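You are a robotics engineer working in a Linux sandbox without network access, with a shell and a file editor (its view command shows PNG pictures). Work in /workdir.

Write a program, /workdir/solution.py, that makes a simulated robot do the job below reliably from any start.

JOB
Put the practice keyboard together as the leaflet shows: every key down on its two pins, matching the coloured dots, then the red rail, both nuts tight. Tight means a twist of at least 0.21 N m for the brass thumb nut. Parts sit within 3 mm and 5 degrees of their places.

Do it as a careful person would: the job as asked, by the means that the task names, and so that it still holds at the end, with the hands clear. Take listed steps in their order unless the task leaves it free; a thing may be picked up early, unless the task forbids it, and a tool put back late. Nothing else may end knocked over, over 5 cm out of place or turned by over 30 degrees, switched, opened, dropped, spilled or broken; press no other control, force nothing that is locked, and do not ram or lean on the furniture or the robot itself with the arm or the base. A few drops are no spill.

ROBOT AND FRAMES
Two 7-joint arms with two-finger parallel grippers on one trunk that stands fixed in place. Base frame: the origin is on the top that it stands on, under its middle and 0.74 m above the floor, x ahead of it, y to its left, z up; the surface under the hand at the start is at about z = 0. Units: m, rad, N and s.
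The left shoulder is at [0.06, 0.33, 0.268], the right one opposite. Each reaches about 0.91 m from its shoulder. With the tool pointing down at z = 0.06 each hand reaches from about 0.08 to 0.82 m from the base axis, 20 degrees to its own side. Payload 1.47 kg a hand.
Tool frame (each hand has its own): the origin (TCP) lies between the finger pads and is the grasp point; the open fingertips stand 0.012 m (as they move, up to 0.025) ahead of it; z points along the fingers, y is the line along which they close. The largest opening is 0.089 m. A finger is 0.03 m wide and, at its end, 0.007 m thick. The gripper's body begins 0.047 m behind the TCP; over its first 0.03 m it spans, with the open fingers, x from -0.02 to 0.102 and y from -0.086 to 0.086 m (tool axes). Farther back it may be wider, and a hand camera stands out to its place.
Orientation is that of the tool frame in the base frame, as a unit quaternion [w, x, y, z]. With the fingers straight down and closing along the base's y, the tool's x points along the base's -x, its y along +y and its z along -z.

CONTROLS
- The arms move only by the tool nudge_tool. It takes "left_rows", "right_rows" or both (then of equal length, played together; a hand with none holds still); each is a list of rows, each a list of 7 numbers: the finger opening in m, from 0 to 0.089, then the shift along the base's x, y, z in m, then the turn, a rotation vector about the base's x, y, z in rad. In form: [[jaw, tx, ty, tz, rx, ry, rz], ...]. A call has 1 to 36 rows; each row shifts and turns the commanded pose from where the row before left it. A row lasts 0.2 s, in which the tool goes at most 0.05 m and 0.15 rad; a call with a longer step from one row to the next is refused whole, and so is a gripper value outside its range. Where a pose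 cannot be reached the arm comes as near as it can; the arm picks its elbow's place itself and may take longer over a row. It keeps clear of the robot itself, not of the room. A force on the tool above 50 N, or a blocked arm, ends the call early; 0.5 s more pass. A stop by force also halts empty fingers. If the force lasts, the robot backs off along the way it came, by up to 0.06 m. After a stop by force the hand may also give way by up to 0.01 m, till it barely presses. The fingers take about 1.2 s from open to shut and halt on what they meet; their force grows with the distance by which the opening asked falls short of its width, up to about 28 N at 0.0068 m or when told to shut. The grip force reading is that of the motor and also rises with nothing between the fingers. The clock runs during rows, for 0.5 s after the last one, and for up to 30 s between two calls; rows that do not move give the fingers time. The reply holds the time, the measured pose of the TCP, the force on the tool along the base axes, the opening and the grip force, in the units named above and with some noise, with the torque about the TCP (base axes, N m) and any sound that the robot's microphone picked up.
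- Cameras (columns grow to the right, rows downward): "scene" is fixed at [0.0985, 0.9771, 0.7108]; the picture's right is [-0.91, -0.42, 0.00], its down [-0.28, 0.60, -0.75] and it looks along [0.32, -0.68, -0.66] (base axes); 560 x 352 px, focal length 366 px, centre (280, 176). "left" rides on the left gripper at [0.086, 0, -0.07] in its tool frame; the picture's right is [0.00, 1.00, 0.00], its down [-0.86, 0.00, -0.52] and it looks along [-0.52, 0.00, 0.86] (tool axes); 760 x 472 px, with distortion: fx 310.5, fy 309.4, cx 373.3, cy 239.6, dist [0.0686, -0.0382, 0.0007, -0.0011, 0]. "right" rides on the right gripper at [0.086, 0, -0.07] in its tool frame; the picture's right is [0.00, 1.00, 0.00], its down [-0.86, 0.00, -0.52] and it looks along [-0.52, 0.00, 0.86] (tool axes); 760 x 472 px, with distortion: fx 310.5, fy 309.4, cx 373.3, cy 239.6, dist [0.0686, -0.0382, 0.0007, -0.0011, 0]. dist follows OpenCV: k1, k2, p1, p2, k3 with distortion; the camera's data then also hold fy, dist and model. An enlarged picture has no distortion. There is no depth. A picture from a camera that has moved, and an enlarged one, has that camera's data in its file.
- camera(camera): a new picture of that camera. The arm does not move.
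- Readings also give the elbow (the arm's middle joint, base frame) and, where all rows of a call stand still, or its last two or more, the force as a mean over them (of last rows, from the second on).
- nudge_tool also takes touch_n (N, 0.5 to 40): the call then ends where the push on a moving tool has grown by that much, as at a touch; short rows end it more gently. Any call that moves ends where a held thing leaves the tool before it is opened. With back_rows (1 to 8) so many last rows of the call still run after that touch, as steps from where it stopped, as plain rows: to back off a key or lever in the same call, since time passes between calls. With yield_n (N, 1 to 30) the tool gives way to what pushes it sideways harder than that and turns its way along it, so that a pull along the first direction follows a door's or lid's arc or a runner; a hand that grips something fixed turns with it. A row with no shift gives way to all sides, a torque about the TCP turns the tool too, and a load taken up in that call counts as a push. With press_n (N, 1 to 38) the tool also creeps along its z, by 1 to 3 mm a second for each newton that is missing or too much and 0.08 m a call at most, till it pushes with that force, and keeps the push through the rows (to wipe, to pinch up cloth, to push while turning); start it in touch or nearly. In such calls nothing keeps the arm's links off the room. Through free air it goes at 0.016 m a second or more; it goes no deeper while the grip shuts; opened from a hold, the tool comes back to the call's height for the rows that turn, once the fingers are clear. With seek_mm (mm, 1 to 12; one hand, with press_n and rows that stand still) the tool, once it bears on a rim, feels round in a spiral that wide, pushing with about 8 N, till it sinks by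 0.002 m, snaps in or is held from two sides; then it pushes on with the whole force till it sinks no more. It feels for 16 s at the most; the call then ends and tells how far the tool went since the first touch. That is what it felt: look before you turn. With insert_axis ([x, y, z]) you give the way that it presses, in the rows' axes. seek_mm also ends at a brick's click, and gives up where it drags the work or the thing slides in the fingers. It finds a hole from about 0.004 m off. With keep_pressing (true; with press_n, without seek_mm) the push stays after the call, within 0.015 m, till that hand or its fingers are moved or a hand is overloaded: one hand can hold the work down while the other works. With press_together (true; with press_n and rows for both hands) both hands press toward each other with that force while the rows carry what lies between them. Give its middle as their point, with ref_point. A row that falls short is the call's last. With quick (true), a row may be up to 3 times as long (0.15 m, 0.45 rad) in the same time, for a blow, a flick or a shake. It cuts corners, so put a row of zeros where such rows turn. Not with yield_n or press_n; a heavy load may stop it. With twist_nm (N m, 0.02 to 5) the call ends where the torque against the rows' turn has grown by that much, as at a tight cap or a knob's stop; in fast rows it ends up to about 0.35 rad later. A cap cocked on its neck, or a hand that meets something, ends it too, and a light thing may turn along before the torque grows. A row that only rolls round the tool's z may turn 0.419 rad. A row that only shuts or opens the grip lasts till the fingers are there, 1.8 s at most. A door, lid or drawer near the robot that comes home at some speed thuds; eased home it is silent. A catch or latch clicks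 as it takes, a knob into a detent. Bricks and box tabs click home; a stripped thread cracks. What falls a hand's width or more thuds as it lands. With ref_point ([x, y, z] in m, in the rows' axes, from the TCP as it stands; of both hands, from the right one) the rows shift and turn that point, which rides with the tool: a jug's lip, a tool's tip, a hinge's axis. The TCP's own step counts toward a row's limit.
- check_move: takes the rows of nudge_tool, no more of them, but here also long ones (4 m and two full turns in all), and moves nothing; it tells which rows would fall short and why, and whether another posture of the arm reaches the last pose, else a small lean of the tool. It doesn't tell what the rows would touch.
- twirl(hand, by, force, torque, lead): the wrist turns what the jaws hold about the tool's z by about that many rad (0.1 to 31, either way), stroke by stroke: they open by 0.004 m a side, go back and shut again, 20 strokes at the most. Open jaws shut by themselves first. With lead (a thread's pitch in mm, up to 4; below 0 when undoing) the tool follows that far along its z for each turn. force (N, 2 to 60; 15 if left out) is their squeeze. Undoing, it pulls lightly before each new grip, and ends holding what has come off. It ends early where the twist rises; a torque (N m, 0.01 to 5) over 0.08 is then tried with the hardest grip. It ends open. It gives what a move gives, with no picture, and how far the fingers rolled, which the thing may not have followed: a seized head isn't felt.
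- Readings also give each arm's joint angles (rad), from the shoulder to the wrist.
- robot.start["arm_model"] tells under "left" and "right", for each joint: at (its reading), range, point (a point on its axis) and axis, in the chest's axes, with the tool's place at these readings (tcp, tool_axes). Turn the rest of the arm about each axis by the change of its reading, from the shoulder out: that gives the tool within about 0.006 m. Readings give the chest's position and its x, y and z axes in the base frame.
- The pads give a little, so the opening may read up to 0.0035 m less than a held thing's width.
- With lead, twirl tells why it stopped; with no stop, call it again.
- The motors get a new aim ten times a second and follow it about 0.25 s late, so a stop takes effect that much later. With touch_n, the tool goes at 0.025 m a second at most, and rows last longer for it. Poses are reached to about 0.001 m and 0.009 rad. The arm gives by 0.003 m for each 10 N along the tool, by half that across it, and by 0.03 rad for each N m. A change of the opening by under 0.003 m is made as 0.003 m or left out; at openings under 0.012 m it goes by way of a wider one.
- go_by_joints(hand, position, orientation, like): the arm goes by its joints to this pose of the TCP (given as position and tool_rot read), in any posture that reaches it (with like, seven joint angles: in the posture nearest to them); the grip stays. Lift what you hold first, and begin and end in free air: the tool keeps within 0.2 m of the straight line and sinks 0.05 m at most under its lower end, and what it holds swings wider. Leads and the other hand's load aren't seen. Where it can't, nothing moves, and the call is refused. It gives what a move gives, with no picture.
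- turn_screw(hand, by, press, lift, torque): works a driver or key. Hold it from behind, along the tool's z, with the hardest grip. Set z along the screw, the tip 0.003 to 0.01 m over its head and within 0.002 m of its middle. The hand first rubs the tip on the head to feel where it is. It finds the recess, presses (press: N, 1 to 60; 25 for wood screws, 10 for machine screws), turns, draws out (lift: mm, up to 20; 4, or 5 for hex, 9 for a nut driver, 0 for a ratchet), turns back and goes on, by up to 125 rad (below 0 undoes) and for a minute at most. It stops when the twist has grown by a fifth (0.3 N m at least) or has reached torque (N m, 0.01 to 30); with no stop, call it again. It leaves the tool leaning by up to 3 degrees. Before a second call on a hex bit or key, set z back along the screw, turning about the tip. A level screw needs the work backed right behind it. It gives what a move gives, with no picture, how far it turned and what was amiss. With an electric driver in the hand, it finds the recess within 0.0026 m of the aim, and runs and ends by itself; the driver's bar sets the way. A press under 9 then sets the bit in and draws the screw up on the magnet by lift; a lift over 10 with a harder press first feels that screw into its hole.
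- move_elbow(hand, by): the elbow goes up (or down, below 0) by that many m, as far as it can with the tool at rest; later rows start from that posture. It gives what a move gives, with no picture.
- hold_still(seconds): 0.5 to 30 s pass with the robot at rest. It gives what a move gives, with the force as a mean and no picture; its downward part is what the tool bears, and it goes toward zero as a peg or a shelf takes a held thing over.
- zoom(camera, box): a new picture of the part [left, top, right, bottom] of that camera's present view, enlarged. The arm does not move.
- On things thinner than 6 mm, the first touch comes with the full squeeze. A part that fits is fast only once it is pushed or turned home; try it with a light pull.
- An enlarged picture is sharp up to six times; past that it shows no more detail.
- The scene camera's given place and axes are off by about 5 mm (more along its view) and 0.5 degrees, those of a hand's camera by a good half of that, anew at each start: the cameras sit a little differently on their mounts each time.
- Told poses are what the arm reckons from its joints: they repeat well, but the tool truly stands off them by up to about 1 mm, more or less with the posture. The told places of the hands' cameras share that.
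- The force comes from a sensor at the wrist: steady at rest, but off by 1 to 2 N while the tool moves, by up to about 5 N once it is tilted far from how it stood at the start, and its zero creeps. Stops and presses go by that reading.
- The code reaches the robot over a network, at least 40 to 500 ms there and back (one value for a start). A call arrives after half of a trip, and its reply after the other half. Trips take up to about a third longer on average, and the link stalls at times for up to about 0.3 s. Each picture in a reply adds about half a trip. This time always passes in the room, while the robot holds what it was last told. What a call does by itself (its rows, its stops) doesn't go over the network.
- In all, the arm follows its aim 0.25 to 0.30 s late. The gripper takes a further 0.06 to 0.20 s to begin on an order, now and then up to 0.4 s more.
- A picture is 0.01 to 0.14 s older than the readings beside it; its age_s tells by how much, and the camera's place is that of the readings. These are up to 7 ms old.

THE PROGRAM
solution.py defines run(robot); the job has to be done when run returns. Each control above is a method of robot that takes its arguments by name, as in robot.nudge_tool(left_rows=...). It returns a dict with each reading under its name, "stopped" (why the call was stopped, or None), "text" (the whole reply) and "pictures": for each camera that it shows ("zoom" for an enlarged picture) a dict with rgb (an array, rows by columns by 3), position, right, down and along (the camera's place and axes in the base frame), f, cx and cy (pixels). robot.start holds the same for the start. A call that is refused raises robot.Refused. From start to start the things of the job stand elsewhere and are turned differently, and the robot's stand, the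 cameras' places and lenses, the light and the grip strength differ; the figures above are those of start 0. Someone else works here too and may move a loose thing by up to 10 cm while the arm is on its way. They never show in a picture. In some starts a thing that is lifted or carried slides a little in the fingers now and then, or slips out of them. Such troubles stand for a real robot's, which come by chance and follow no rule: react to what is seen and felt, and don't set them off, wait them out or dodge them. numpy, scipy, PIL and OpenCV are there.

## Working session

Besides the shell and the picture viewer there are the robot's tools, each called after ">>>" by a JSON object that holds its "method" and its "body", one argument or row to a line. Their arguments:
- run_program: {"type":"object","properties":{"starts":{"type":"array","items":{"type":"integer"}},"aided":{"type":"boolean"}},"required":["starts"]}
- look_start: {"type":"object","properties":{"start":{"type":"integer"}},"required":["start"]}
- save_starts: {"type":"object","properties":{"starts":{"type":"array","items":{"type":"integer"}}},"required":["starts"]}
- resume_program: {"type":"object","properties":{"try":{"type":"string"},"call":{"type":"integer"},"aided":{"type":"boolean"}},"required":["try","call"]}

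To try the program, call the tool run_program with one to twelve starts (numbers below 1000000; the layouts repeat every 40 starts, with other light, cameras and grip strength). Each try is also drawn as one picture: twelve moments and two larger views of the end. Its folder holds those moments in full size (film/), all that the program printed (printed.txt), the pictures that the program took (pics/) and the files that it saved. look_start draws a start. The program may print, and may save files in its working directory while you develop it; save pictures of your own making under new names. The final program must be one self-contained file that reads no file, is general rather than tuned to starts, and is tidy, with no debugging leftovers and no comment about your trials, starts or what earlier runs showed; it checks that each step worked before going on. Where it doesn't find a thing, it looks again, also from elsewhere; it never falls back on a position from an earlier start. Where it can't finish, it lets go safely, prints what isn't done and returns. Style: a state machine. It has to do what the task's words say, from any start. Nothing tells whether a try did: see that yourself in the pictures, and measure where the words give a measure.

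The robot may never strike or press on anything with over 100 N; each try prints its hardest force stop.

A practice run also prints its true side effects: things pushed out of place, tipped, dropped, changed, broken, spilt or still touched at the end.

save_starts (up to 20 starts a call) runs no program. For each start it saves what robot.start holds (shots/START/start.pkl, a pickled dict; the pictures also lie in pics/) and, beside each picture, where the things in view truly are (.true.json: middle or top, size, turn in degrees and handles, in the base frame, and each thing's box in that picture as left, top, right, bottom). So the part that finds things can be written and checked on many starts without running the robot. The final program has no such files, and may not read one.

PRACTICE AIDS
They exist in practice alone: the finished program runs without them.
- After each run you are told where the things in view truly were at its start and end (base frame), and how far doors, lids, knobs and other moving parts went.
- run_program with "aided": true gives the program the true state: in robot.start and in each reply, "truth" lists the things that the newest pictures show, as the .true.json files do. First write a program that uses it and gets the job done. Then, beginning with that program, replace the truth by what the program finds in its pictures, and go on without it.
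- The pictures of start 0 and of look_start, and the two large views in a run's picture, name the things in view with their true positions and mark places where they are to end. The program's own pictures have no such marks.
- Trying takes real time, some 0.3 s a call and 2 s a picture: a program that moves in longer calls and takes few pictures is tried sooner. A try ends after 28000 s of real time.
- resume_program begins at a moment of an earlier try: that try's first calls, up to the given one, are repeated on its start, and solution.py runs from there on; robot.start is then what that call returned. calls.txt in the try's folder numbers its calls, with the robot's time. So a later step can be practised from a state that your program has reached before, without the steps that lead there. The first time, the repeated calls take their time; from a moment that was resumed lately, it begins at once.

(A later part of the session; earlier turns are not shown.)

```bash
cd /workdir && cat src/d_arm.py && cat x_log.py && cat dev.py
```

```text
# ---------------------------------------------------------------- moving

OPEN = 0.089
TOUCH = 4.0             # N
ROW_SHIFT, ROW_TURN, MOST_ROWS = 0.048, 0.145, 36
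LEAST_WRIST = -0.6      # the wrist's turn from the arm's bearing lies within one circle from here
CAMERA_PLACE = np.array([-0.086, 0, 0.07])
HAND_OUTLINE = np.array(grid((-0.105, 0.04), (-0.05, 0.05), 0.05) + grid(0, (-0.086, 0.086), 0.05) + [(0, 0, -0.025)])
POST_RADIUS = 0.095     # kept round the arms' bases and the trunk
FAR_LIMIT = 0.52        # beyond this x, the hand goes no farther out than a move's ends lie


def camera_over(place, yaw, tilt):
    """The hand pose that puts the camera at a place; a tilt of 0.54 looks straight down."""
    return pose(place, yaw, tilt) @ pose(-CAMERA_PLACE)


def step_between(a, b):
    return np.r_[b[:3, 3] - a[:3, 3], Rotation.from_matrix(b[:3, :3] @ a[:3, :3].T).as_rotvec()]


def stepped(start, step):
    out = twist(step)
    out[:3, :3], out[:3, 3] = out[:3, :3] @ start[:3, :3], start[:3, 3] + step[:3]
    return out


class Halted(Exception):
    """A move through free air did not get to its end."""


class Arm:
    """One arm with its gripper and camera. `aim` is the hand pose last commanded."""

    def __init__(self, robot, name):
        self.robot, self.name, self.reply = robot, name, robot.start
        self.side = 1 if name == "left" else -1
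        shoulders = {hand: np.add(model["point"][0], robot.start["chest position"])[:2]
                     for hand, model in robot.start["arm_model"].items() if hand in ("left", "right")}
        self.shoulder = shoulders[name]
        self.posts = np.array([*shoulders.values(), robot.start["chest position"][:2]])
        self.aim, self.jaw = self.hand, OPEN
        self.mount_error, self.calibrated = np.zeros(6), False

    def reading(self, name):
        return np.array(self.reply[f"{self.name}_{name}"], float)

    @property
    def hand(self):
        tool = np.eye(4)
        tool[:3, :3] = Rotation.from_quat(np.roll(self.reading("tool_rot"), -1)).as_matrix()
        tool[:3, 3] = self.reading("position")
        return tool @ TOOL_TO_HAND

    @property
    def opening(self):
        return float(self.reading("gripper_width"))

    def look(self):
        picture = self.robot.camera(camera=self.name)["pictures"][self.name]
        return View(picture, self.hand, self.opening, self.mount_error)

    def rows(self, poses):
        return [[self.jaw, *map(float, step_between(a, b))] for a, b in zip([self.aim, *poses], poses)]

    def follow(self, poses, **options):
        """Goes through hand poses, a row each; tells whether the hand got to the last."""
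        rows = self.rows([*poses, poses[-1]])
        for first in range(0, len(rows), MOST_ROWS):
            self.reply = self.robot.nudge_tool(**{f"{self.name}_rows": rows[first:first + MOST_ROWS]}, **options)
            if self.reply["stopped"]:
                break
        miss = step_between(poses[-1], self.hand)
        arrived = not self.reply["stopped"] and np.linalg.norm(miss[:3]) < 0.003 and np.linalg.norm(miss[3:]) < 0.03
        self.aim = stepped(poses[-1], 0.25 * miss) if arrived else self.hand
        return arrived

    def grip(self, opening):
        self.jaw = float(opening)
        self.follow([self.aim])

    def line(self, target, pace=ROW_SHIFT):
        """Hand poses straight to a target, `pace` apart at most."""
        step = step_between(self.aim, target)
        count = int(max(np.linalg.norm(step[:3]) / pace, np.linalg.norm(step[3:]) / ROW_TURN)) + 1
        return [stepped(self.aim, step * k / count) for k in range(1, count + 1)]

    def move(self, target, pace=ROW_SHIFT):
        if not self.follow(self.line(target, pace)):
            raise Halted

    def feel(self, target):
        """Goes slowly toward a pose till something is touched; tells whether it got there."""
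        self.follow(self.line(target, 0.005), touch_n=TOUCH)
        return np.linalg.norm(self.hand[:3, 3] - target[:3, 3]) < 0.002

    def rise_to(self, height, pace=ROW_SHIFT):
        if self.aim[2, 3] < height - 0.003:
            self.move(raised(self.aim, height - self.aim[2, 3]), pace)

    def lift_elbow(self):
        self.reply = self.robot.move_elbow(hand=self.name, by=0.3)
        self.aim = self.hand

    def polar(self, hand):
        """A hand pose as reach and bearing from the shoulder, wrist turn, height, pitch and roll."""
        away = hand[:2, 3] - self.shoulder
        bearing = np.arctan2(away[1], away[0])
        yaw, pitch, roll = Rotation.from_matrix(hand[:3, :3]).as_euler("ZYX")
        wrist = (self.side * (yaw - bearing) - LEAST_WRIST) % (2 * np.pi) + LEAST_WRIST
        return np.array([np.linalg.norm(away), bearing, wrist, hand[2, 3], pitch, roll])

    def from_polar(self, polar):
        reach, bearing, wrist, height, pitch, roll = polar
        place = self.shoulder + reach * np.array([np.cos(bearing), np.sin(bearing)])
        return pose((*place, height), bearing + self.side * wrist, pitch, roll)

    def sweep(self, corners):
        """Hand poses, a row apart, through corners given in polar form."""
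        poses = []
        for a, b in zip(corners, corners[1:]):
            reach, bearing, wrist, height, pitch, roll = b - a
            way = np.linalg.norm([reach, bearing * max(a[0], b[0]), height])
            turn = np.linalg.norm([bearing + self.side * wrist, abs(pitch) + abs(roll)])
            count = int(max(way / ROW_SHIFT, turn / ROW_TURN, abs(wrist) / (1.5 * ROW_TURN))) + 1
            poses += [self.from_polar(a + (b - a) * k / count) for k in range(1, count + 1)]
        return poses

    def route(self, target, load=()):
        """A way to a pose that keeps the hand and its load off the robot and the far side of the table."""
        start, end = self.polar(self.aim), self.polar(target)
        by_joint = self.reading("joint angles")[6] + np.pi - 0.2
        start[2] = by_joint + wrap(start[2] - by_joint)
        routes = [self.sweep([start, end])]
        for x, y in itertools.product((0.26, 0.32, 0.38), np.linspace(self.aim[1, 3], target[1, 3], 4)):
            turning = []
            for hand, corner in ((self.aim, start), (target, end)):
                there = self.polar(pose((x, y, max(start[3], end[3])), heading(hand)))
                there[2] = np.clip(corner[2] + wrap(there[2] - corner[2]), LEAST_WRIST, LEAST_WRIST + 2 * np.pi)
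                turning.append(there)
            if 0.22 < turning[0][0] < 0.66:
                routes.append(self.sweep([start, *turning, end]))
        body = np.vstack([HAND_OUTLINE, np.reshape(load, (-1, 3))])
        far = max(FAR_LIMIT, apply(self.aim, body)[:, 0].max(), apply(target, body)[:, 0].max())

        def cost(poses):
            points = np.array([apply(hand, body) for hand in poses])
            into_post = POST_RADIUS - np.linalg.norm(points[..., None, :2] - self.posts, axis=-1).min(-1)
            intrusion = np.maximum(np.maximum(into_post, points[..., 0] - far), 0) * (points[..., 2] < 0.33)
            return len(poses) + 1e5 * (intrusion.max(1) ** 2).sum()

        return min(routes, key=cost)

    def travel(self, target, load=()):
        if not self.follow(self.route(target, load)):
            raise Halted

    def can_reach(self, target):
        """Whether the arm gets to a pose from above it."""
        way = self.route(raised(target, 0.13))
        way = way[(len(way) - 1) % 3::3] + [raised(target, 0.06), target]
        reply = self.robot.check_move(**{f"{self.name}_rows": self.rows(way[-MOST_ROWS:])})
        return "every row is in reach" in reply

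import time
np.set_printoptions(suppress=True,linewidth=200,precision=2)
def f6(T): v=untwist(T); return "["+" ".join(f"{x*1e3:.1f}" for x in v[:3])+" | "+" ".join(f"{x*1e3:.0f}" for x in v[3:])+"]"
def extra(r): return [l for l in r['text'].split('\n') if not l.startswith(('left_','right_','chest','t:','truth','stops so far','stopped in','left joints','right joints'))]
LOG=open('log.txt','w')
def log(*a): print(*a,file=LOG,flush=True)
class Counting:
    def __init__(s,r): s.r=r; s.n=0; s.p=0; s.start=r.start; s.Refused=r.Refused; s.t=0; s.truth=None; s.grip=0
    def __getattr__(s,name):
        f=getattr(s.r,name)
        def g(**k):
            s.n+=1
            try: out=f(**k)
            except s.Refused as e: log('      ! REFUSED',name,e); raise
            s.t=out.get('t',s.t); s.grip=max(s.grip,out.get('left_gripper_force',0),out.get('right_gripper_force',0))
            if name=='camera': s.p+=1; s.truth=out.get('truth')
            if name not in('camera','zoom','check_move') and (extra(out) or out['stopped']): log('      !',s.n,name,(out['stopped'] or '')[:110],[e[:200] for e in extra(out)])
            return out
        return g
def _wrap():
    global refit,detect,search,find_mount_error
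    r0,d0,s0,m0=refit,detect,search,find_mount_error; quiet=[0]
    def say(w,kind,guess,s): log(f'    p{CUR[0].p+2} {w} {kind} {f6(inverse(guess)@s.pose)} sh {s.share:.2f} n {s.count} col {s.colour:.2f}')
    def refit(view,kind,guess,*a,**k):
        s=r0(view,kind,guess,*a,**k)
        if not quiet[0] and not (SEQ and SEQ[-1]=='locate'): say('fit',kind,guess,s)
        return s
    def search(view,kind,guess,*a,**k):
        quiet[0]+=1; s=s0(view,kind,guess,*a,**k); quiet[0]-=1; say('search',kind,guess,s); return s
    def find_mount_error(*a):
        out=m0(*a); log('    mount',out[0]*1e3,f6(out[1]),out[2],len(a[0])); return out
    def detect(view,kind,centre=None,radius=.5,*a,**k):
        quiet[0]+=1; out=d0(view,kind,centre,radius,*a,**k); quiet[0]-=1
        if centre is not None: log(f'    p{CUR[0].p+2} detect {kind}',' ; '.join(f'{f6(s.pose)} {s.share:.2f} {s.count} {s.colour:.2f}' for s in out[:6] if s.share>.4))
        return out
    for st in State:
        def mk(f,name):
            def g(self):
                a=self.arm; SEQ.append(name)
                log(f'{name} call {self.robot.n} t {self.robot.t}',self.step.name,a.name,'elbow z',a.reading('elbow')[2])
                out=f(self); a=self.arm
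                if name=='survey': log('    '+' ; '.join(f'{s.kind} {s.pose[0,3]:.3f} {s.pose[1,3]:.3f} {np.degrees(heading(s.pose)):.0f} {s.share:.2f} {s.colour:.2f}' for s in self.loose),'clutter',len(self.clutter))
                if name in('choose','locate') and self.plan: log(f'    plan {self.plan.arm.name} cost {self.plan.cost:.2f} open {self.plan.opening:.4f} grasp',f6(self.plan.grasp),'SHIFT' if self.plan.seat is None else '')
                if name in('lower','grasp','carry','tighten'): log('    F',a.reading('force'),a.reading('ft_torque'),'w',a.opening,'held',f6(self.plan.grasp@self.held) if self.held is not None else '',f'short {getattr(self,"short",0)*1e3:.1f}' if name=='lower' else '',out.name)
                if name=='inspect': log('    off',getattr(self,'off',0)*1e3,out.name)
                if name=='survey' and self.robot.truth and self.plan: log('    truth',[(t['name'],t['centre'],t['yaw'],t['tilt']) for t in self.robot.truth if t['tilt']])
                return out
            return g
        setattr(Assembly,st.name.lower(),mk(getattr(Assembly,st.name.lower()),st.name.lower()))
CUR=[];SEQ=[]
_wrap()
def run(robot):
    r=Counting(robot); CUR.append(r); A=Assembly(r); t=time.time(); A.run()
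    print('fitted',sum(s.fitted for s in A.steps),dict(Counter(SEQ)),'grip',r.grip,f'real {time.time()-t:.0f} cpu {time.process_time():.0f}')
import glob,sys,json,pickle,types,numpy as np,cv2
def build(extra=''):
    return ''.join(open(f).read() for f in sorted(glob.glob('/workdir/src/[a-y]_*.py')))+extra
S=types.ModuleType('S'); sys.modules['S']=S; exec(compile(build(),'sol','exec'),S.__dict__)
def loadpic(f):
    if f.endswith('.pkl'): return pickle.load(open(f,'rb'))
    p=json.load(open(f[:-4]+'.json')); p['rgb']=cv2.imread(f)[...,::-1].copy(); return p
def view(f,opening=.0888,mount=np.zeros(6)):
    p=loadpic(f); T=np.eye(4); T[:3,:3]=S.Rotation.from_matrix(np.array([p['right'],p['down'],p['along']]).T).as_matrix(); T[:3,3]=p['position']
    COH=S.pose((-0.086,0,0.07),pitch=-0.545)@np.array([[0,1,0,0],[1,0,0,0],[0,0,-1,0],[0,0,0,1]],float)
    return S.View(p,T@S.inverse(COH),opening,np.array(mount,float))
def f6(T): v=S.untwist(T); return "["+" ".join(f"{x*1e3:.2f}" for x in v[:3])+" | "+" ".join(f"{x*1e3:.1f}" for x in v[3:])+"]"
def pics(run): return sorted(glob.glob(f'/workdir/runs/{run}/pics/*.png'))
def draw(view,items,scale=2,mask=False):
    im=cv2.resize(np.clip(view.rgb,0,255).astype(np.uint8)[...,::-1],None,fx=scale,fy=scale,interpolation=cv2.INTER_CUBIC)
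    if mask:
        m=cv2.resize(view.clear.astype(np.uint8),None,fx=scale,fy=scale,interpolation=cv2.INTER_NEAREST)==0; im[m]=im[m]//2+np.array([0,0,90],np.uint8)
    for kind,P in items:
        rim,at,*_=S.edge_candidates(view,S.SHAPES[kind],S.inverse(view.camera)@P,.001,[])
        for u,v in at: cv2.circle(im,(int(((u+.5)*scale-.5)*16),int(((v+.5)*scale-.5)*16)),16,(255,0,255),-1,cv2.LINE_AA,4)
    return im
if __name__=='__main__':
    open('/workdir/solution.py','w').write(build(open(sys.argv[1]).read() if len(sys.argv)>1 else ''))
```

```bash
cd /workdir && wc -l runs/024_start*/log.txt && cut -c1-230 runs/024_start0/log.txt | sed -n 1,75p
```

```text
  225 runs/024_start0/log.txt
  537 runs/024_start3/log.txt
  489 runs/024_start6/log.txt
 1251 total
survey call 0 t 0 white key C left elbow z 0.5269
    black 0.365 0.370 -2 0.97 0.98 ; nut 0.191 -0.135 0 0.95 0.98 ; G 0.399 0.243 0 1.00 0.95 ; E 0.391 -0.073 -0 1.00 0.97 ; black 0.416 0.454 0 0.97 0.97 ; black 0.406 0.242 1 0.71 0.83 ; top C 0.400 0.422 -0 1.00 0.94 ; B 0.311
calibrate call 20 t 46.5 white key C right elbow z 0.5579
    p11 search frame [4.7 -1.2 0.3 | -0 1 -1] sh 0.86 n 388 col 0.94
    p11 fit frame [0.0 -0.0 0.1 | -0 -0 0] sh 0.87 n 388 col 0.94
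    p12 search frame [0.7 1.5 0.0 | -1 -0 -2] sh 0.91 n 365 col 0.94
    p12 fit frame [-0.0 -0.0 0.0 | -1 0 0] sh 0.91 n 365 col 0.94
    p13 search frame [-0.4 -1.2 1.0 | -1 3 0] sh 0.91 n 388 col 0.94
    p13 fit frame [-0.0 -0.0 0.2 | -1 0 -0] sh 0.92 n 388 col 0.94
    p14 search frame [-1.3 -1.0 0.3 | -1 1 2] sh 0.91 n 375 col 0.94
    p14 fit frame [-0.0 0.0 0.1 | -1 1 -0] sh 0.91 n 375 col 0.94
    p15 search frame [-2.6 1.0 0.4 | 1 3 1] sh 0.82 n 289 col 0.31
    p15 fit frame [0.1 0.0 0.1 | 1 1 -0] sh 0.82 n 289 col 0.31
    p16 search frame [-0.3 -0.5 1.0 | -1 3 -0] sh 0.80 n 359 col 0.63
    p16 fit frame [0.1 0.1 0.3 | -1 -1 -0] sh 0.80 n 359 col 0.63
    p17 search frame [-0.5 2.8 0.1 | 0 1 0] sh 0.89 n 342 col 0.43
    p17 fit frame [0.0 0.0 0.0 | 0 0 -0] sh 0.89 n 342 col 0.43
    mount [ 1.21 -2.21 -1.02 -2.54  3.75  4.02] [411.3 93.1 1.3 | 0 0 -68] 0.8603351955307262 7
    p18 search frame [-2.5 -0.4 0.1 | -0 0 6] sh 0.86 n 388 col 0.94
    p18 fit frame [0.0 -0.0 0.0 | -0 -0 0] sh 0.86 n 388 col 0.94
    p19 search frame [0.4 1.1 -0.2 | -1 0 0] sh 0.90 n 384 col 0.94
    p19 fit frame [0.0 -0.0 -0.1 | -1 0 -0] sh 0.90 n 384 col 0.94
    p20 search frame [0.1 -0.9 -0.5 | -1 0 -2] sh 0.90 n 388 col 0.94
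    p20 fit frame [-0.0 -0.0 -0.2 | -1 1 0] sh 0.91 n 388 col 0.94
    p21 search frame [0.4 -1.1 -0.4 | -1 -1 0] sh 0.89 n 369 col 0.94
    p21 fit frame [0.0 0.0 -0.1 | -1 -0 -0] sh 0.89 n 369 col 0.94
    p22 search frame [2.3 -0.7 -0.4 | -1 -1 1] sh 0.83 n 288 col 0.21
    p22 fit frame [-0.0 0.0 -0.2 | -1 -0 0] sh 0.84 n 288 col 0.21
    p23 search frame [-0.5 0.6 -0.4 | 0 -3 -1] sh 0.80 n 348 col 0.42
    p23 fit frame [-0.0 -0.0 0.0 | 0 -1 -0] sh 0.81 n 348 col 0.42
    p24 search frame [2.0 0.8 -0.4 | 0 -1 2] sh 0.90 n 356 col 0.44
    p24 fit frame [-0.1 0.0 -0.2 | 0 -0 -0] sh 0.90 n 356 col 0.44
    mount [-0.42  1.5  -0.19 -2.94  3.42  1.74] [411.3 93.3 0.4 | 0 1 -65] 0.843316144387148 7
choose call 50 t 97.4 white key C left elbow z 0.5571
    plan right cost 0.73 open 0.0199 grasp [38.1 0.0 37.0 | 0 0 0] 
locate call 52 t 103.9 white key C right elbow z 0.5549
    p25 detect C [475.0 -369.9 0.3 | 1 0 -2991] 1.00 145 0.97
    plan right cost 0.73 open 0.0199 grasp [38.1 0.0 37.0 | 0 0 0] 
grasp call 54 t 107.6 white key C right elbow z 0.56
    p26 fit C [1.2 0.1 0.0 | -0 -0 -0] sh 1.00 n 92 col 0.68
    F [ 0.5 -0.4 -0.1] [0.06 0.09 0.  ] w 0.0128 held [0.0 0.0 0.0 | 0 0 0]  CARRY
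carry call 59 t 119.1 white key C right elbow z 0.554
    p27 search C [0.3 0.0 0.2 | 0 1 -1] sh 0.91 n 68 col 0.63
    p27 search dots [0.2 -0.0 0.3 | -0 0 -3] sh 0.92 n 101 col 0.00
    p27 fit frame [0.0 -0.2 0.3 | 0 -0 -2] sh 0.86 n 290 col 0.00
    F [ 0.6  0.3 -1.1] [-0.04  0.08  0.01] w 0.0128 held [0.3 0.0 0.2 | 0 1 -1]  LOWER
lower call 62 t 128.5 white key C right elbow z 0.4439
    p28 search C [-0.3 -0.4 0.1 | 0 -2 -1] sh 0.97 n 68 col 0.66
    p29 search C [0.3 0.2 0.1 | -0 3 1] sh 0.96 n 69 col 0.64
    F [-2.4 -0.3 -0.6] [0.02 0.12 0.02] w 0.0128 held [0.2 -0.1 0.3 | 0 3 -1] short 0.2 RELEASE
release call 66 t 133.3 white key C right elbow z 0.4472
inspect call 68 t 136.3 white key C right elbow z 0.459
    p30 search dots [0.2 0.6 0.3 | 0 0 2] sh 0.94 n 125 col 0.94
    p30 fit frame [-0.0 -0.2 0.3 | 0 -0 -2] sh 0.89 n 344 col 0.94
    p30 fit C [0.8 0.1 0.0 | 1 2 -1] sh 1.00 n 119 col 0.81
    off [0.86 0.2  0.24] CHOOSE
choose call 71 t 139.1 white key C right elbow z 0.5029
    plan left cost 0.51 open 0.0199 grasp [38.1 0.0 37.0 | 0 0 0] 
locate call 74 t 147.7 white key D left elbow z 0.3861
    p31 detect D [386.8 322.9 -0.1 | -0 -0 11] 1.00 148 0.97
    plan left cost 0.51 open 0.0199 grasp [38.1 0.0 37.0 | 0 0 0] 
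grasp call 76 t 150.3 white key D left elbow z 0.372
    p32 fit D [-0.8 0.4 0.0 | 0 -0 -1] sh 1.00 n 88 col 0.68
    F [-0.4  0.6  0.9] [-0.07  0.11 -0.02] w 0.0128 held [0.0 0.0 0.0 | 0 0 0]  CARRY
carry call 81 t 161.7 white key D left elbow z 0.3179
    p33 search D [0.2 0.2 0.3 | -0 3 -1] sh 0.96 n 68 col 0.64
    p33 search dots [0.1 0.3 -0.9 | 0 -0 5] sh 0.90 n 104 col 0.01
    p33 fit frame [-0.5 -0.1 -0.6 | -0 -0 1] sh 0.85 n 265 col 0.01
    F [-0.4  0.  -0.1] [-0.01 -0.11  0.01] w 0.0128 held [0.2 0.2 0.3 | -0 3 -1]  LOWER
lower call 84 t 165.0 white key D left elbow z 0.3929
    p34 search D [-0.2 -0.3 0.1 | -0 -0 -0] sh 0.97 n 70 col 0.68
    p35 search D [-0.3 0.3 -0.2 | -0 3 -1] sh 1.00 n 70 col 0.68
    F [-0.3  0.6  0. ] [-0.03 -0.04 -0.03] w 0.0128 held [-0.3 0.2 0.2 | -0 6 -3] short 1.2 RELEASE
release call 88 t 169.9 white key D left elbow z 0.3759
inspect call 90 t 173.1 white key D left elbow z 0.3919
```

```bash
cd /workdir && grep -E '^\s+F .* short|^      !|^recover|^survey|^shift' runs/024_start0/log.txt | cut -c1-260 | tail -50
```

```text
survey call 0 t 0 white key C left elbow z 0.5269
    F [-2.4 -0.3 -0.6] [0.02 0.12 0.02] w 0.0128 held [0.2 -0.1 0.3 | 0 3 -1] short 0.2 RELEASE
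    F [-0.3  0.6  0. ] [-0.03 -0.04 -0.03] w 0.0128 held [-0.3 0.2 0.2 | -0 6 -3] short 1.2 RELEASE
    F [-0.1  0.4 -0.1] [-0.06 -0.03  0.  ] w 0.0128 held [-0.2 0.2 0.1 | -0 -2 0] short -0.4 RELEASE
    F [ 0.7  0.  -0.8] [ 0.05  0.05 -0.04] w 0.012 held [-0.2 -0.2 0.0 | 0 7 -2] short 0.2 RELEASE
    F [ 0.   0.6 -0.1] [-0.12 -0.03  0.01] w 0.012 held [0.5 0.4 -0.4 | -0 4 1] short -0.2 RELEASE
    F [-0.1  0.6 -0.8] [ 0.01  0.02 -0.06] w 0.012 held [0.9 -0.2 1.2 | 0 -1 -4] short 1.0 RELEASE
      ! 181 nudge_tool  ['right hand out of reach, approached as far as the arm can: row 4 (row 4: the arm is stretched; short by 0.037 m and 0.0 rad)']
recover call 181 t 320.4 white key B right elbow z 0.3991
      ! 183 nudge_tool  ['right hand out of reach, approached as far as the arm can: row 1 (row 1: the arm is stretched; short by 0.008 m and 0.0 rad)']
      ! 184 move_elbow  ['right hand out of reach, approached as far as the arm can: row 1']
      ! 185 nudge_tool  ['right hand out of reach, approached as far as the arm can: row 1 (row 1: the arm is stretched; short by 0.036 m and 0.0 rad)']
recover call 185 t 324.5 white key B right elbow z 0.395
      ! 187 nudge_tool  ['right hand out of reach, approached as far as the arm can: row 1 (row 1: the arm is stretched; short by 0.008 m and 0.0 rad)']
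      ! 188 move_elbow  ['right hand out of reach, approached as far as the arm can: row 1']
      ! 189 nudge_tool  ['right hand out of reach, approached as far as the arm can: row 1 (row 1: the arm is stretched; short by 0.033 m and 0.0 rad)']
recover call 189 t 328.6 white key B right elbow z 0.3991
      ! 191 nudge_tool  ['right hand out of reach, approached as far as the arm can: row 1 (row 1: the arm is stretched; short by 0.007 m and 0.0 rad)']
      ! 192 move_elbow  ['right hand out of reach, approached as far as the arm can: row 1']
      ! 193 nudge_tool  ['right hand out of reach, approached as far as the arm can: row 1 (row 1: the arm is stretched; short by 0.03 m and 0.0 rad)']
recover call 193 t 332.7 white key B right elbow z 0.3989
      ! 195 nudge_tool  ['right hand out of reach, approached as far as the arm can: row 1 (row 1: the arm is stretched; short by 0.008 m and 0.0 rad)']
      ! 196 move_elbow  ['right hand out of reach, approached as far as the arm can: row 1']
      ! 197 nudge_tool  ['right hand out of reach, approached as far as the arm can: row 1 (row 1: the arm is stretched; short by 0.028 m and 0.0 rad)']
recover call 197 t 337.3 white key B right elbow z 0.3989
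      ! 199 nudge_tool  ['right hand out of reach, approached as far as the arm can: row 1 (row 1: the arm is stretched; short by 0.008 m and 0.0 rad)']
      ! 200 move_elbow  ['right hand out of reach, approached as far as the arm can: row 1']
      ! 201 nudge_tool  ['right hand out of reach, approached as far as the arm can: row 1 (row 1: the arm is stretched; short by 0.026 m and 0.0 rad)']
recover call 201 t 341.2 white key B right elbow z 0.408
      ! 203 nudge_tool  ['right hand out of reach, approached as far as the arm can: row 1 (row 1: the arm is stretched; short by 0.008 m and 0.0 rad)']
      ! 204 move_elbow  ['right hand out of reach, approached as far as the arm can: row 1']
      ! 205 nudge_tool  ['right hand out of reach, approached as far as the arm can: row 1 (row 1: the arm is stretched; short by 0.018 m and 0.0 rad)']
recover call 205 t 345.9 white key B right elbow z 0.411
      ! 207 nudge_tool  ['right hand out of reach, approached as far as the arm can: row 1 (row 1: the arm is stretched; short by 0.008 m and 0.0 rad)']
      ! 208 move_elbow  ['right hand out of reach, approached as far as the arm can: row 1']
      ! 209 nudge_tool  ['right hand out of reach, approached as far as the arm can: row 1 (row 1: the arm is stretched; short by 0.041 m and 0.0 rad)']
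recover call 209 t 350.1 white key B right elbow z 0.401
      ! 211 nudge_tool  ['right hand out of reach, approached as far as the arm can: row 1 (row 1: the arm is stretched; short by 0.008 m and 0.0 rad)']
      ! 212 move_elbow  ['right hand out of reach, approached as far as the arm can: row 1']
      ! 213 nudge_tool  ['right hand out of reach, approached as far as the arm can: row 1 (row 1: the arm is stretched; short by 0.037 m and 0.0 rad)']
recover call 213 t 354.1 white key B right elbow z 0.412
      ! 215 nudge_tool  ['right hand out of reach, approached as far as the arm can: row 1 (row 1: the arm is stretched; short by 0.008 m and 0.0 rad)']
      ! 216 move_elbow  ['right hand out of reach, approached as far as the arm can: row 1']
      ! 217 nudge_tool  ['right hand out of reach, approached as far as the arm can: row 1 (row 1: the arm is stretched; short by 0.032 m and 0.0 rad)']
recover call 217 t 358.3 white key B right elbow z 0.4059
      ! 219 nudge_tool  ['right hand out of reach, approached as far as the arm can: row 1 (row 1: the arm is stretched; short by 0.007 m and 0.0 rad)']
      ! 220 move_elbow  ['right hand out of reach, approached as far as the arm can: row 1']
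      ! 221 nudge_tool  ['right hand out of reach, approached as far as the arm can: row 1 (row 1: the arm is stretched; short by 0.026 m and 0.0 rad)']
      ! 222 nudge_tool  ['right hand out of reach, approached as far as the arm can: row 1 (row 1: the arm is stretched; short by 0.025 m and 0.0 rad)']
```

```bash
cd /workdir && grep -nE '^\s+F .* short|^      !|^recover|^survey|^shift|^    off' runs/024_start3/log.txt | cut -c1-200 | head -80
```

```text
1:survey call 0 t 0 white key C left elbow z 0.538
49:    F [-0.2  0.4 -0.5] [ 0.01 -0.06  0.  ] w 0.0129 held [-0.6 0.4 0.7 | -0 -3 1] short 0.6 RELEASE
55:    off [0.69 0.08 0.25] CHOOSE
72:    F [-0.2  0.2 -0.3] [ 0.   -0.06 -0.03] w 0.0129 held [-0.5 1.4 -0.3 | -0 0 -0] short -0.6 RELEASE
78:    off [1.13 0.17 0.1 ] CHOOSE
95:    F [-0.2  0.2 -0.4] [ 0.   -0.05  0.  ] w 0.0129 held [0.4 0.5 -0.1 | -0 -1 1] short 1.7 RELEASE
101:    off [0.31 0.24 0.39] CHOOSE
111:      ! 124 nudge_tool stopped in row 4 (right hand): the held thing left the tool; the commanded pose is now the measured one []
112:recover call 124 t 224.1 white key F right elbow z 0.555
113:      ! 127 move_elbow  ['right hand out of reach, approached as far as the arm can: row 1']
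116:survey call 127 t 227.6 white key F right elbow z 0.5531
129:      ! 154 nudge_tool stopped in row 4 (right hand): the held thing left the tool; the commanded pose is now the measured one []
130:recover call 154 t 288.1 white key F right elbow z 0.5231
131:      ! 157 move_elbow  ['right hand out of reach, approached as far as the arm can: row 1']
134:survey call 157 t 292.2 white key F right elbow z 0.5538
135:      ! 173 nudge_tool  ['right hand out of reach, approached as far as the arm can: row 5 (row 5: joint 1, 7 at its end (1 is at the shoulder); short by 0.031 m and 0.017 rad)']
136:      ! 175 nudge_tool  ['right hand out of reach, approached as far as the arm can: row 1 (row 1: joint 1, 7 at its end (1 is at the shoulder); short by 0.026 m and 0.035 rad)']
156:    F [-0.3  0.2 -0.2] [-0.02 -0.05  0.01] w 0.0119 held [-1.0 0.5 0.7 | -0 4 -1] short -0.3 RELEASE
162:    off [1.12 0.18 0.39] CHOOSE
179:    F [0.1 0.2 0.2] [-0.02 -0.01 -0.02] w 0.0119 held [-0.3 1.5 -0.1 | -0 2 1] short -0.3 RELEASE
185:    off [0.81 0.21 0.7 ] CHOOSE
202:    F [-0.4  0.4 -0.2] [-0.07 -0.07  0.  ] w 0.0119 held [-0.6 0.1 1.0 | -0 -3 1] short 0.8 RELEASE
208:    off [0.94 0.41 1.04] CHOOSE
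225:    F [0.  0.5 0. ] [-0.04 -0.02 -0.05] w 0.0119 held [0.3 1.7 0.2 | -0 -2 -0] short -0.0 RELEASE
231:    off [1.08 0.47 1.05] CHOOSE
241:      ! 270 nudge_tool stopped in row 4 (left hand): the held thing left the tool; the commanded pose is now the measured one []
242:recover call 270 t 489.6 white key top C left elbow z 0.4629
243:      ! 273 move_elbow  ['left hand out of reach, approached as far as the arm can: row 1']
246:survey call 273 t 493.5 white key top C left elbow z 0.5379
247:      ! 279 nudge_tool  ['left hand out of reach, approached as far as the arm can: row 6 (row 6: joint 1, 7 at its end (1 is at the shoulder); short by 0.035 m and 0.017 rad)']
248:      ! 281 nudge_tool  ['left hand out of reach, approached as far as the arm can: row 1 (row 1: joint 1, 7 at its end (1 is at the shoulder); short by 0.024 m and 0.035 rad)']
249:      ! 288 nudge_tool  ['right hand out of reach, approached as far as the arm can: row 6 (row 6: joint 1, 7 at its end (1 is at the shoulder); short by 0.034 m and 0.017 rad)']
250:      ! 290 nudge_tool  ['right hand out of reach, approached as far as the arm can: row 1 (row 1: joint 1, 7 at its end (1 is at the shoulder); short by 0.024 m and 0.035 rad)']
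270:    F [ 0.   0.5 -0.6] [-0.03 -0.03 -0.05] w 0.022 held [-0.2 1.6 -0.1 | -0 -0 1] short -0.0 RELEASE
276:    off [1.04 0.12 0.3 ] CHOOSE
292:      ! 325 nudge_tool stopped in row 4 (left hand): the force on the tool changed by as much as was asked; the commanded pose now li []
294:    F [-0.1  0.4 -0.1] [-0.05 -0.01 -0.03] w 0.0115 held [-1.9 1.5 1.4 | -6 9 -2] short 21.1 CARRY
302:      ! 333 nudge_tool stopped in row 8 (left hand): the force on the tool changed by as much as was asked; the commanded pose now li []
304:    F [ 0.3  0.2 -0.3] [-0.04  0.03 -0.03] w 0.0115 held [-1.4 1.0 1.3 | -9 11 1] short 22.8 CARRY
312:      ! 341 nudge_tool stopped in row 12 (left hand): the force on the tool changed by as much as was asked; the commanded pose now l []
314:    F [ 0.   0.3 -0.3] [-0.05 -0.01 -0.03] w 0.0115 held [-1.2 1.1 1.5 | -10 8 -2] short 20.6 CARRY
323:    F [-5.2  1.1  7.5] [-0.16  0.27 -0.12] w 0.0115 held [-2.0 1.1 2.0 | -9 16 -0] short 0.9 RELEASE
329:    off [1.45 0.13 1.04] CHOOSE
345:      ! 370 nudge_tool stopped in row 4 (left hand): the force on the tool changed by as much as was asked; the commanded pose now li []
347:    F [-0.1  0.4 -0.5] [-0.07 -0.02 -0.04] w 0.0115 held [-1.3 1.3 1.6 | -6 7 -1] short 20.2 CARRY
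355:      ! 378 nudge_tool stopped in row 11 (left hand): the force on the tool changed by as much as was asked; the commanded pose now l []
357:    F [ 0.3  0.2 -0.3] [-0.04  0.06 -0.03] w 0.0115 held [-1.6 1.4 2.0 | -7 12 -3] short 23.1 CARRY
365:      ! 386 nudge_tool stopped in row 7 (left hand): the force on the tool changed by as much as was asked; the commanded pose now li []
367:    F [ 0.3  0.2 -0.4] [-0.03  0.05 -0.03] w 0.0115 held [-1.6 1.5 1.7 | -8 11 -1] short 23.5 CARRY
375:      ! 394 nudge_tool stopped in row 15 (left hand): the force on the tool changed by as much as was asked; the commanded pose now l []
377:    F [ 0.3  0.2 -0.4] [-0.02  0.04 -0.04] w 0.0115 held [-1.0 1.5 1.5 | -8 11 0] short 19.6 CARRY
385:      ! 402 nudge_tool stopped in row 3 (left hand): the force on the tool changed by as much as was asked; the commanded pose now li []
387:    F [ 0.2  0.3 -0.4] [-0.04  0.04 -0.04] w 0.0115 held [-1.2 1.6 1.5 | -6 14 -1] short 23.3 CARRY
396:    F [-2.4  0.3  0.1] [-0.05  0.17 -0.11] w 0.0115 held [-1.5 1.4 1.7 | -5 16 -0] short 1.0 RELEASE
402:    off [1.25 0.04 0.53] CHOOSE
419:    F [ 0.1  0.6 -0.8] [ 0.01  0.06 -0.07] w 0.0115 held [-1.3 1.5 0.6 | -4 5 -2] short 0.0 RELEASE
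425:    off [0.9  0.13 0.61] CHOOSE
441:      ! 453 nudge_tool stopped in row 3 (right hand): the force on the tool changed by as much as was asked; the commanded pose now l []
443:    F [-0.6  0.9 -0.2] [-0.14 -0.09 -0.01] w 0.0115 held [-1.5 0.6 1.4 | -2 6 -2] short 23.6 CARRY
451:      ! 461 nudge_tool stopped in row 16 (right hand): the force on the tool changed by as much as was asked; the commanded pose now  []
453:    F [-0.6  0.8 -0.4] [-0.13 -0.09 -0.01] w 0.0115 held [-1.8 0.4 2.0 | -5 10 -0] short 22.0 CARRY
461:      ! 469 nudge_tool stopped in row 8 (right hand): the force on the tool changed by as much as was asked; the commanded pose now l []
463:recover call 471 t 799.5 black key 4 right elbow z 0.538
464:      ! 473 move_elbow  ['right hand out of reach, approached as far as the arm can: row 1']
472:      ! 478 nudge_tool stopped in row 26 (right hand): the force on the tool changed by as much as was asked; the commanded pose now  []
474:    F [-0.4  0.9 -0.1] [-0.13 -0.05 -0.01] w 0.0115 held [-2.2 0.4 2.4 | -8 13 1] short 6.3 CARRY
482:      ! 486 nudge_tool stopped in row 8 (right hand): the force on the tool changed by as much as was asked; the commanded pose now l []
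484:    F [-0.6  1.1 -0.1] [-0.16 -0.08 -0.01] w 0.0115 held [-2.4 0.2 2.3 | -10 18 1] short 23.2 CARRY
492:      ! 494 nudge_tool stopped in row 3 (right hand): the force on the tool changed by as much as was asked; the commanded pose now l []
494:    F [-0.6  1.1 -0.2] [-0.17 -0.09 -0.02] w 0.0115 held [-2.7 0.3 3.0 | -10 23 -1] short 23.4 CARRY
502:      ! 502 nudge_tool stopped in row 8 (right hand): the force on the tool changed by as much as was asked; the commanded pose now l []
504:    F [-0.6  1.1 -0.1] [-0.17 -0.08 -0.02] w 0.0115 held [-3.0 0.4 3.3 | -10 29 -1] short 23.0 CARRY
512:      ! 510 nudge_tool stopped in row 8 (right hand): the force on the tool changed by as much as was asked; the commanded pose now l []
514:    F [-0.6  1.1  0. ] [-0.17 -0.08 -0.02] w 0.0115 held [-2.9 0.4 3.4 | -12 32 -3] short 23.3 CARRY
522:      ! 518 nudge_tool stopped in row 7 (right hand): the force on the tool changed by as much as was asked; the commanded pose now l []
524:    F [-0.7  1.  -0.3] [-0.15 -0.1  -0.02] w 0.0115 held [-2.5 0.6 3.2 | -11 31 -1] short 22.5 CARRY
532:      ! 526 nudge_tool stopped in row 7 (right hand): the force on the tool changed by as much as was asked; the commanded pose now l []
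534:    F [-0.7  1.1 -0.3] [-0.16 -0.1  -0.03] w 0.0115 held [-2.7 0.3 3.2 | -10 34 -1] short 23.2 CARRY
536:shift call 528 t 868.9 black key 4 right elbow z 0.55
```

```bash
cd /workdir && grep -nE '^\s+F .* short|^      !|^recover|^survey|^shift|^    off' runs/024_start6/log.txt | cut -c1-200 | head -80
```

```text
1:survey call 0 t 0 white key C left elbow z 0.5449
21:      ! 39 nudge_tool  ['left hand out of reach, approached as far as the arm can: row 4 (row 4: joint 3, 7 at its end (1 is at the shoulder); short by 0.005 m and 0.035 rad)']
51:    F [-1.6  2.7  0.9] [-0.03  0.1  -0.07] w 0.0129 held [-0.3 0.8 0.9 | -0 4 -3] short 1.8 RELEASE
57:    off [0.89 0.23 1.67] CHOOSE
74:    F [ 0.3 -0.4 -0.3] [0.04 0.02 0.02] w 0.0129 held [-0.3 1.0 -2.0 | -0 -3 1] short 0.0 RELEASE
80:    off [1.15 0.33 0.33] CHOOSE
97:    F [ 0.2 -0.1 -0.4] [ 0.03  0.01 -0.01] w 0.0129 held [-0.5 1.0 -1.1 | -0 5 0] short 0.2 RELEASE
103:    off [1.08 0.27 0.49] CHOOSE
105:      ! 115 nudge_tool  ['left hand out of reach, approached as far as the arm can: row 5 (row 5: the arm is stretched; short by 0.016 m and 0.0 rad)']
106:recover call 115 t 214.0 white key F left elbow z 0.4191
107:      ! 117 nudge_tool  ['left hand out of reach, approached as far as the arm can: row 1 (row 1: the arm is stretched; short by 0.009 m and 0.0 rad)']
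108:      ! 118 move_elbow  ['left hand out of reach, approached as far as the arm can: row 1']
110:      ! 119 nudge_tool  ['left hand out of reach, approached as far as the arm can: row 1 (row 1: the arm is stretched; short by 0.014 m and 0.0 rad)']
111:recover call 119 t 219.8 white key F left elbow z 0.418
112:      ! 121 nudge_tool  ['left hand out of reach, approached as far as the arm can: row 1 (row 1: the arm is stretched; short by 0.009 m and 0.0 rad)']
113:      ! 122 move_elbow  ['left hand out of reach, approached as far as the arm can: row 1']
115:      ! 123 nudge_tool  ['left hand out of reach, approached as far as the arm can: row 1 (row 1: the arm is stretched; short by 0.011 m and 0.0 rad)']
116:recover call 123 t 224.0 white key F left elbow z 0.4208
117:      ! 125 nudge_tool  ['left hand out of reach, approached as far as the arm can: row 1 (row 1: the arm is stretched; short by 0.009 m and 0.0 rad)']
118:      ! 126 move_elbow  ['left hand out of reach, approached as far as the arm can: row 1']
120:      ! 127 nudge_tool  ['left hand out of reach, approached as far as the arm can: row 1 (row 1: the arm is stretched; short by 0.009 m and 0.0 rad)']
121:recover call 127 t 228.9 white key F left elbow z 0.4221
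122:      ! 129 nudge_tool  ['left hand out of reach, approached as far as the arm can: row 1 (row 1: the arm is stretched; short by 0.009 m and 0.0 rad)']
123:      ! 130 move_elbow  ['left hand out of reach, approached as far as the arm can: row 1']
125:      ! 131 nudge_tool  ['left hand out of reach, approached as far as the arm can: row 1 (row 1: the arm is stretched; short by 0.006 m and 0.0 rad)']
126:recover call 131 t 233.8 white key F left elbow z 0.4239
127:      ! 133 nudge_tool  ['left hand out of reach, approached as far as the arm can: row 1 (row 1: the arm is stretched; short by 0.009 m and 0.0 rad)']
128:      ! 134 move_elbow  ['left hand out of reach, approached as far as the arm can: row 1']
130:recover call 135 t 239.3 white key F left elbow z 0.422
131:      ! 137 nudge_tool  ['left hand out of reach, approached as far as the arm can: row 1 (row 1: the arm is stretched; short by 0.006 m and 0.0 rad)']
132:      ! 138 move_elbow  ['left hand out of reach, approached as far as the arm can: row 1']
142:      ! 148 nudge_tool stopped in row 10 (right hand): the held thing left the tool; the commanded pose is now the measured one ['heard: thud']
143:recover call 148 t 267.9 white key F right elbow z 0.551
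144:      ! 151 move_elbow  ['right hand out of reach, approached as far as the arm can: row 1']
147:survey call 151 t 271.6 white key F right elbow z 0.5549
148:      ! 158 nudge_tool  ['left hand out of reach, approached as far as the arm can: row 6 (row 6: joint 1, 7 at its end (1 is at the shoulder); short by 0.035 m and 0.017 rad)']
149:      ! 160 nudge_tool  ['left hand out of reach, approached as far as the arm can: row 1 (row 1: joint 1, 7 at its end (1 is at the shoulder); short by 0.024 m and 0.035 rad)']
169:    F [ 0.3  0.4 -0.3] [-0.03  0.07  0.01] w 0.0121 held [0.0 0.9 0.3 | -1 -10 1] short 0.6 RELEASE
175:    off [0.78 0.29 0.33] CHOOSE
192:    F [ 0.3 -0.1 -0.1] [ 0.05  0.03 -0.01] w 0.0121 held [0.2 1.1 -0.5 | 0 -0 1] short -0.2 RELEASE
198:    off [1.25 0.3  1.68] CHOOSE
228:    F [0.1 0.  0. ] [0.01 0.   0.  ] w 0.0121 held [-0.6 0.8 -1.0 | -0 6 1] short 0.6 RELEASE
234:    off [0.74 0.23 0.43] CHOOSE
251:    F [ 0.4 -0.2  0.2] [0.03 0.04 0.01] w 0.0121 held [0.2 0.9 -0.7 | -0 -0 -0] short -0.0 RELEASE
257:    off [1.04 0.27 0.81] CHOOSE
274:    F [0.1 0.2 0. ] [ 0.04  0.05 -0.03] w 0.0218 held [0.7 0.9 -0.5 | -0 4 0] short 0.0 RELEASE
280:    off [0.22 0.2  0.47] CHOOSE
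296:      ! 293 nudge_tool stopped in row 9 (left hand): the force on the tool changed by as much as was asked; the commanded pose now li []
298:    F [0.  0.2 0.6] [ 0.06  0.04 -0.03] w 0.0117 held [-1.8 1.0 0.3 | -1 4 -1] short 1.2 RELEASE
304:    off [1.24 0.16 0.43] CHOOSE
320:      ! 313 nudge_tool stopped in row 7 (left hand): the force on the tool changed by as much as was asked; the commanded pose now li []
322:    F [0.2 0.1 0.1] [ 0.    0.03 -0.01] w 0.0117 held [-0.4 0.9 1.2 | 2 6 -0] short 11.0 CARRY
330:      ! 321 nudge_tool stopped in row 9 (left hand): the force on the tool changed by as much as was asked; the commanded pose now li []
332:    F [-0.3  0.2  0.2] [ 0.   -0.03 -0.01] w 0.0117 held [-1.7 0.9 1.8 | 4 10 1] short 24.7 CARRY
340:      ! 329 nudge_tool stopped in row 6 (left hand): the force on the tool changed by as much as was asked; the commanded pose now li []
342:    F [ 0.6 -0.1  0. ] [0.04 0.09 0.  ] w 0.0117 held [-1.8 0.9 2.0 | 6 15 -1] short 24.2 CARRY
350:      ! 337 nudge_tool stopped in row 9 (left hand): the force on the tool changed by as much as was asked; the commanded pose now li []
352:    F [ 0.1 -0.2 -0.2] [0.06 0.01 0.  ] w 0.0117 held [-1.1 1.2 1.6 | 9 13 -1] short 24.1 CARRY
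360:      ! 345 nudge_tool stopped in row 3 (left hand): the force on the tool changed by as much as was asked; the commanded pose now li []
362:    F [ 0.3  0.  -0.1] [ 0.02  0.05 -0.01] w 0.0117 held [-1.4 1.1 1.6 | 11 17 -1] short 23.8 CARRY
371:    F [-1.6  0.1  3.4] [0.06 0.14 0.  ] w 0.0117 held [-1.4 1.2 1.4 | 12 19 -1] short 1.4 RELEASE
377:    off [1.37 0.16 1.17] CHOOSE
393:      ! 374 nudge_tool stopped in row 4 (left hand): the force on the tool changed by as much as was asked; the commanded pose now li []
395:    F [ 0.5 -0.3  0. ] [ 0.07  0.08 -0.01] w 0.0117 held [-1.1 1.3 0.8 | 1 9 -2] short 21.3 CARRY
403:      ! 382 nudge_tool stopped in row 12 (left hand): the force on the tool changed by as much as was asked; the commanded pose now l []
405:    F [ 0.3 -0.1  0.2] [0.04 0.05 0.  ] w 0.0117 held [-1.5 0.8 0.7 | 4 12 0] short 24.5 CARRY
413:      ! 390 nudge_tool stopped in row 20 (left hand): the force on the tool changed by as much as was asked; the commanded pose now l []
415:    F [ 0.3 -0.1  0. ] [ 0.04  0.05 -0.01] w 0.0117 held [-1.5 1.3 0.6 | 5 13 -1] short 19.9 CARRY
423:      ! 398 nudge_tool stopped in row 14 (left hand): the force on the tool changed by as much as was asked; the commanded pose now l []
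425:    F [ 0.1 -0.3 -0.2] [0.09 0.02 0.  ] w 0.0117 held [-1.5 0.9 0.8 | 6 17 0] short 22.1 CARRY
433:      ! 406 nudge_tool stopped in row 3 (left hand): the force on the tool changed by as much as was asked; the commanded pose now li []
435:    F [ 0.3 -0.1 -0.2] [ 0.05  0.05 -0.01] w 0.0117 held [-1.9 1.1 1.0 | 8 22 -1] short 24.3 CARRY
443:      ! 414 nudge_tool stopped in row 3 (left hand): the force on the tool changed by as much as was asked; the commanded pose now li []
445:    F [ 0.1 -0.3  0.1] [0.08 0.03 0.  ] w 0.0117 held [-1.6 1.1 -0.4 | 8 24 -2] short 26.5 CARRY
453:      ! 422 nudge_tool stopped in row 8 (left hand): the force on the tool changed by as much as was asked; the commanded pose now li []
455:    F [ 0.3 -0.1 -0.2] [ 0.04  0.06 -0.01] w 0.0117 held [-1.2 1.5 -1.0 | 8 17 -1] short 23.9 CARRY
463:      ! 430 nudge_tool stopped in row 15 (left hand): the force on the tool changed by as much as was asked; the commanded pose now l []
465:    F [ 0.5 -0.1  0. ] [ 0.04  0.08 -0.01] w 0.0117 held [-0.9 1.3 -1.3 | 9 22 1] short 24.0 CARRY
473:      ! 438 nudge_tool stopped in row 9 (left hand): the force on the tool changed by as much as was asked; the commanded pose now li []
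475:    F [0.5 0.1 0. ] [ 0.01  0.08 -0.01] w 0.0117 held [-1.2 1.5 -1.6 | 10 25 -0] short 24.3 CARRY
```

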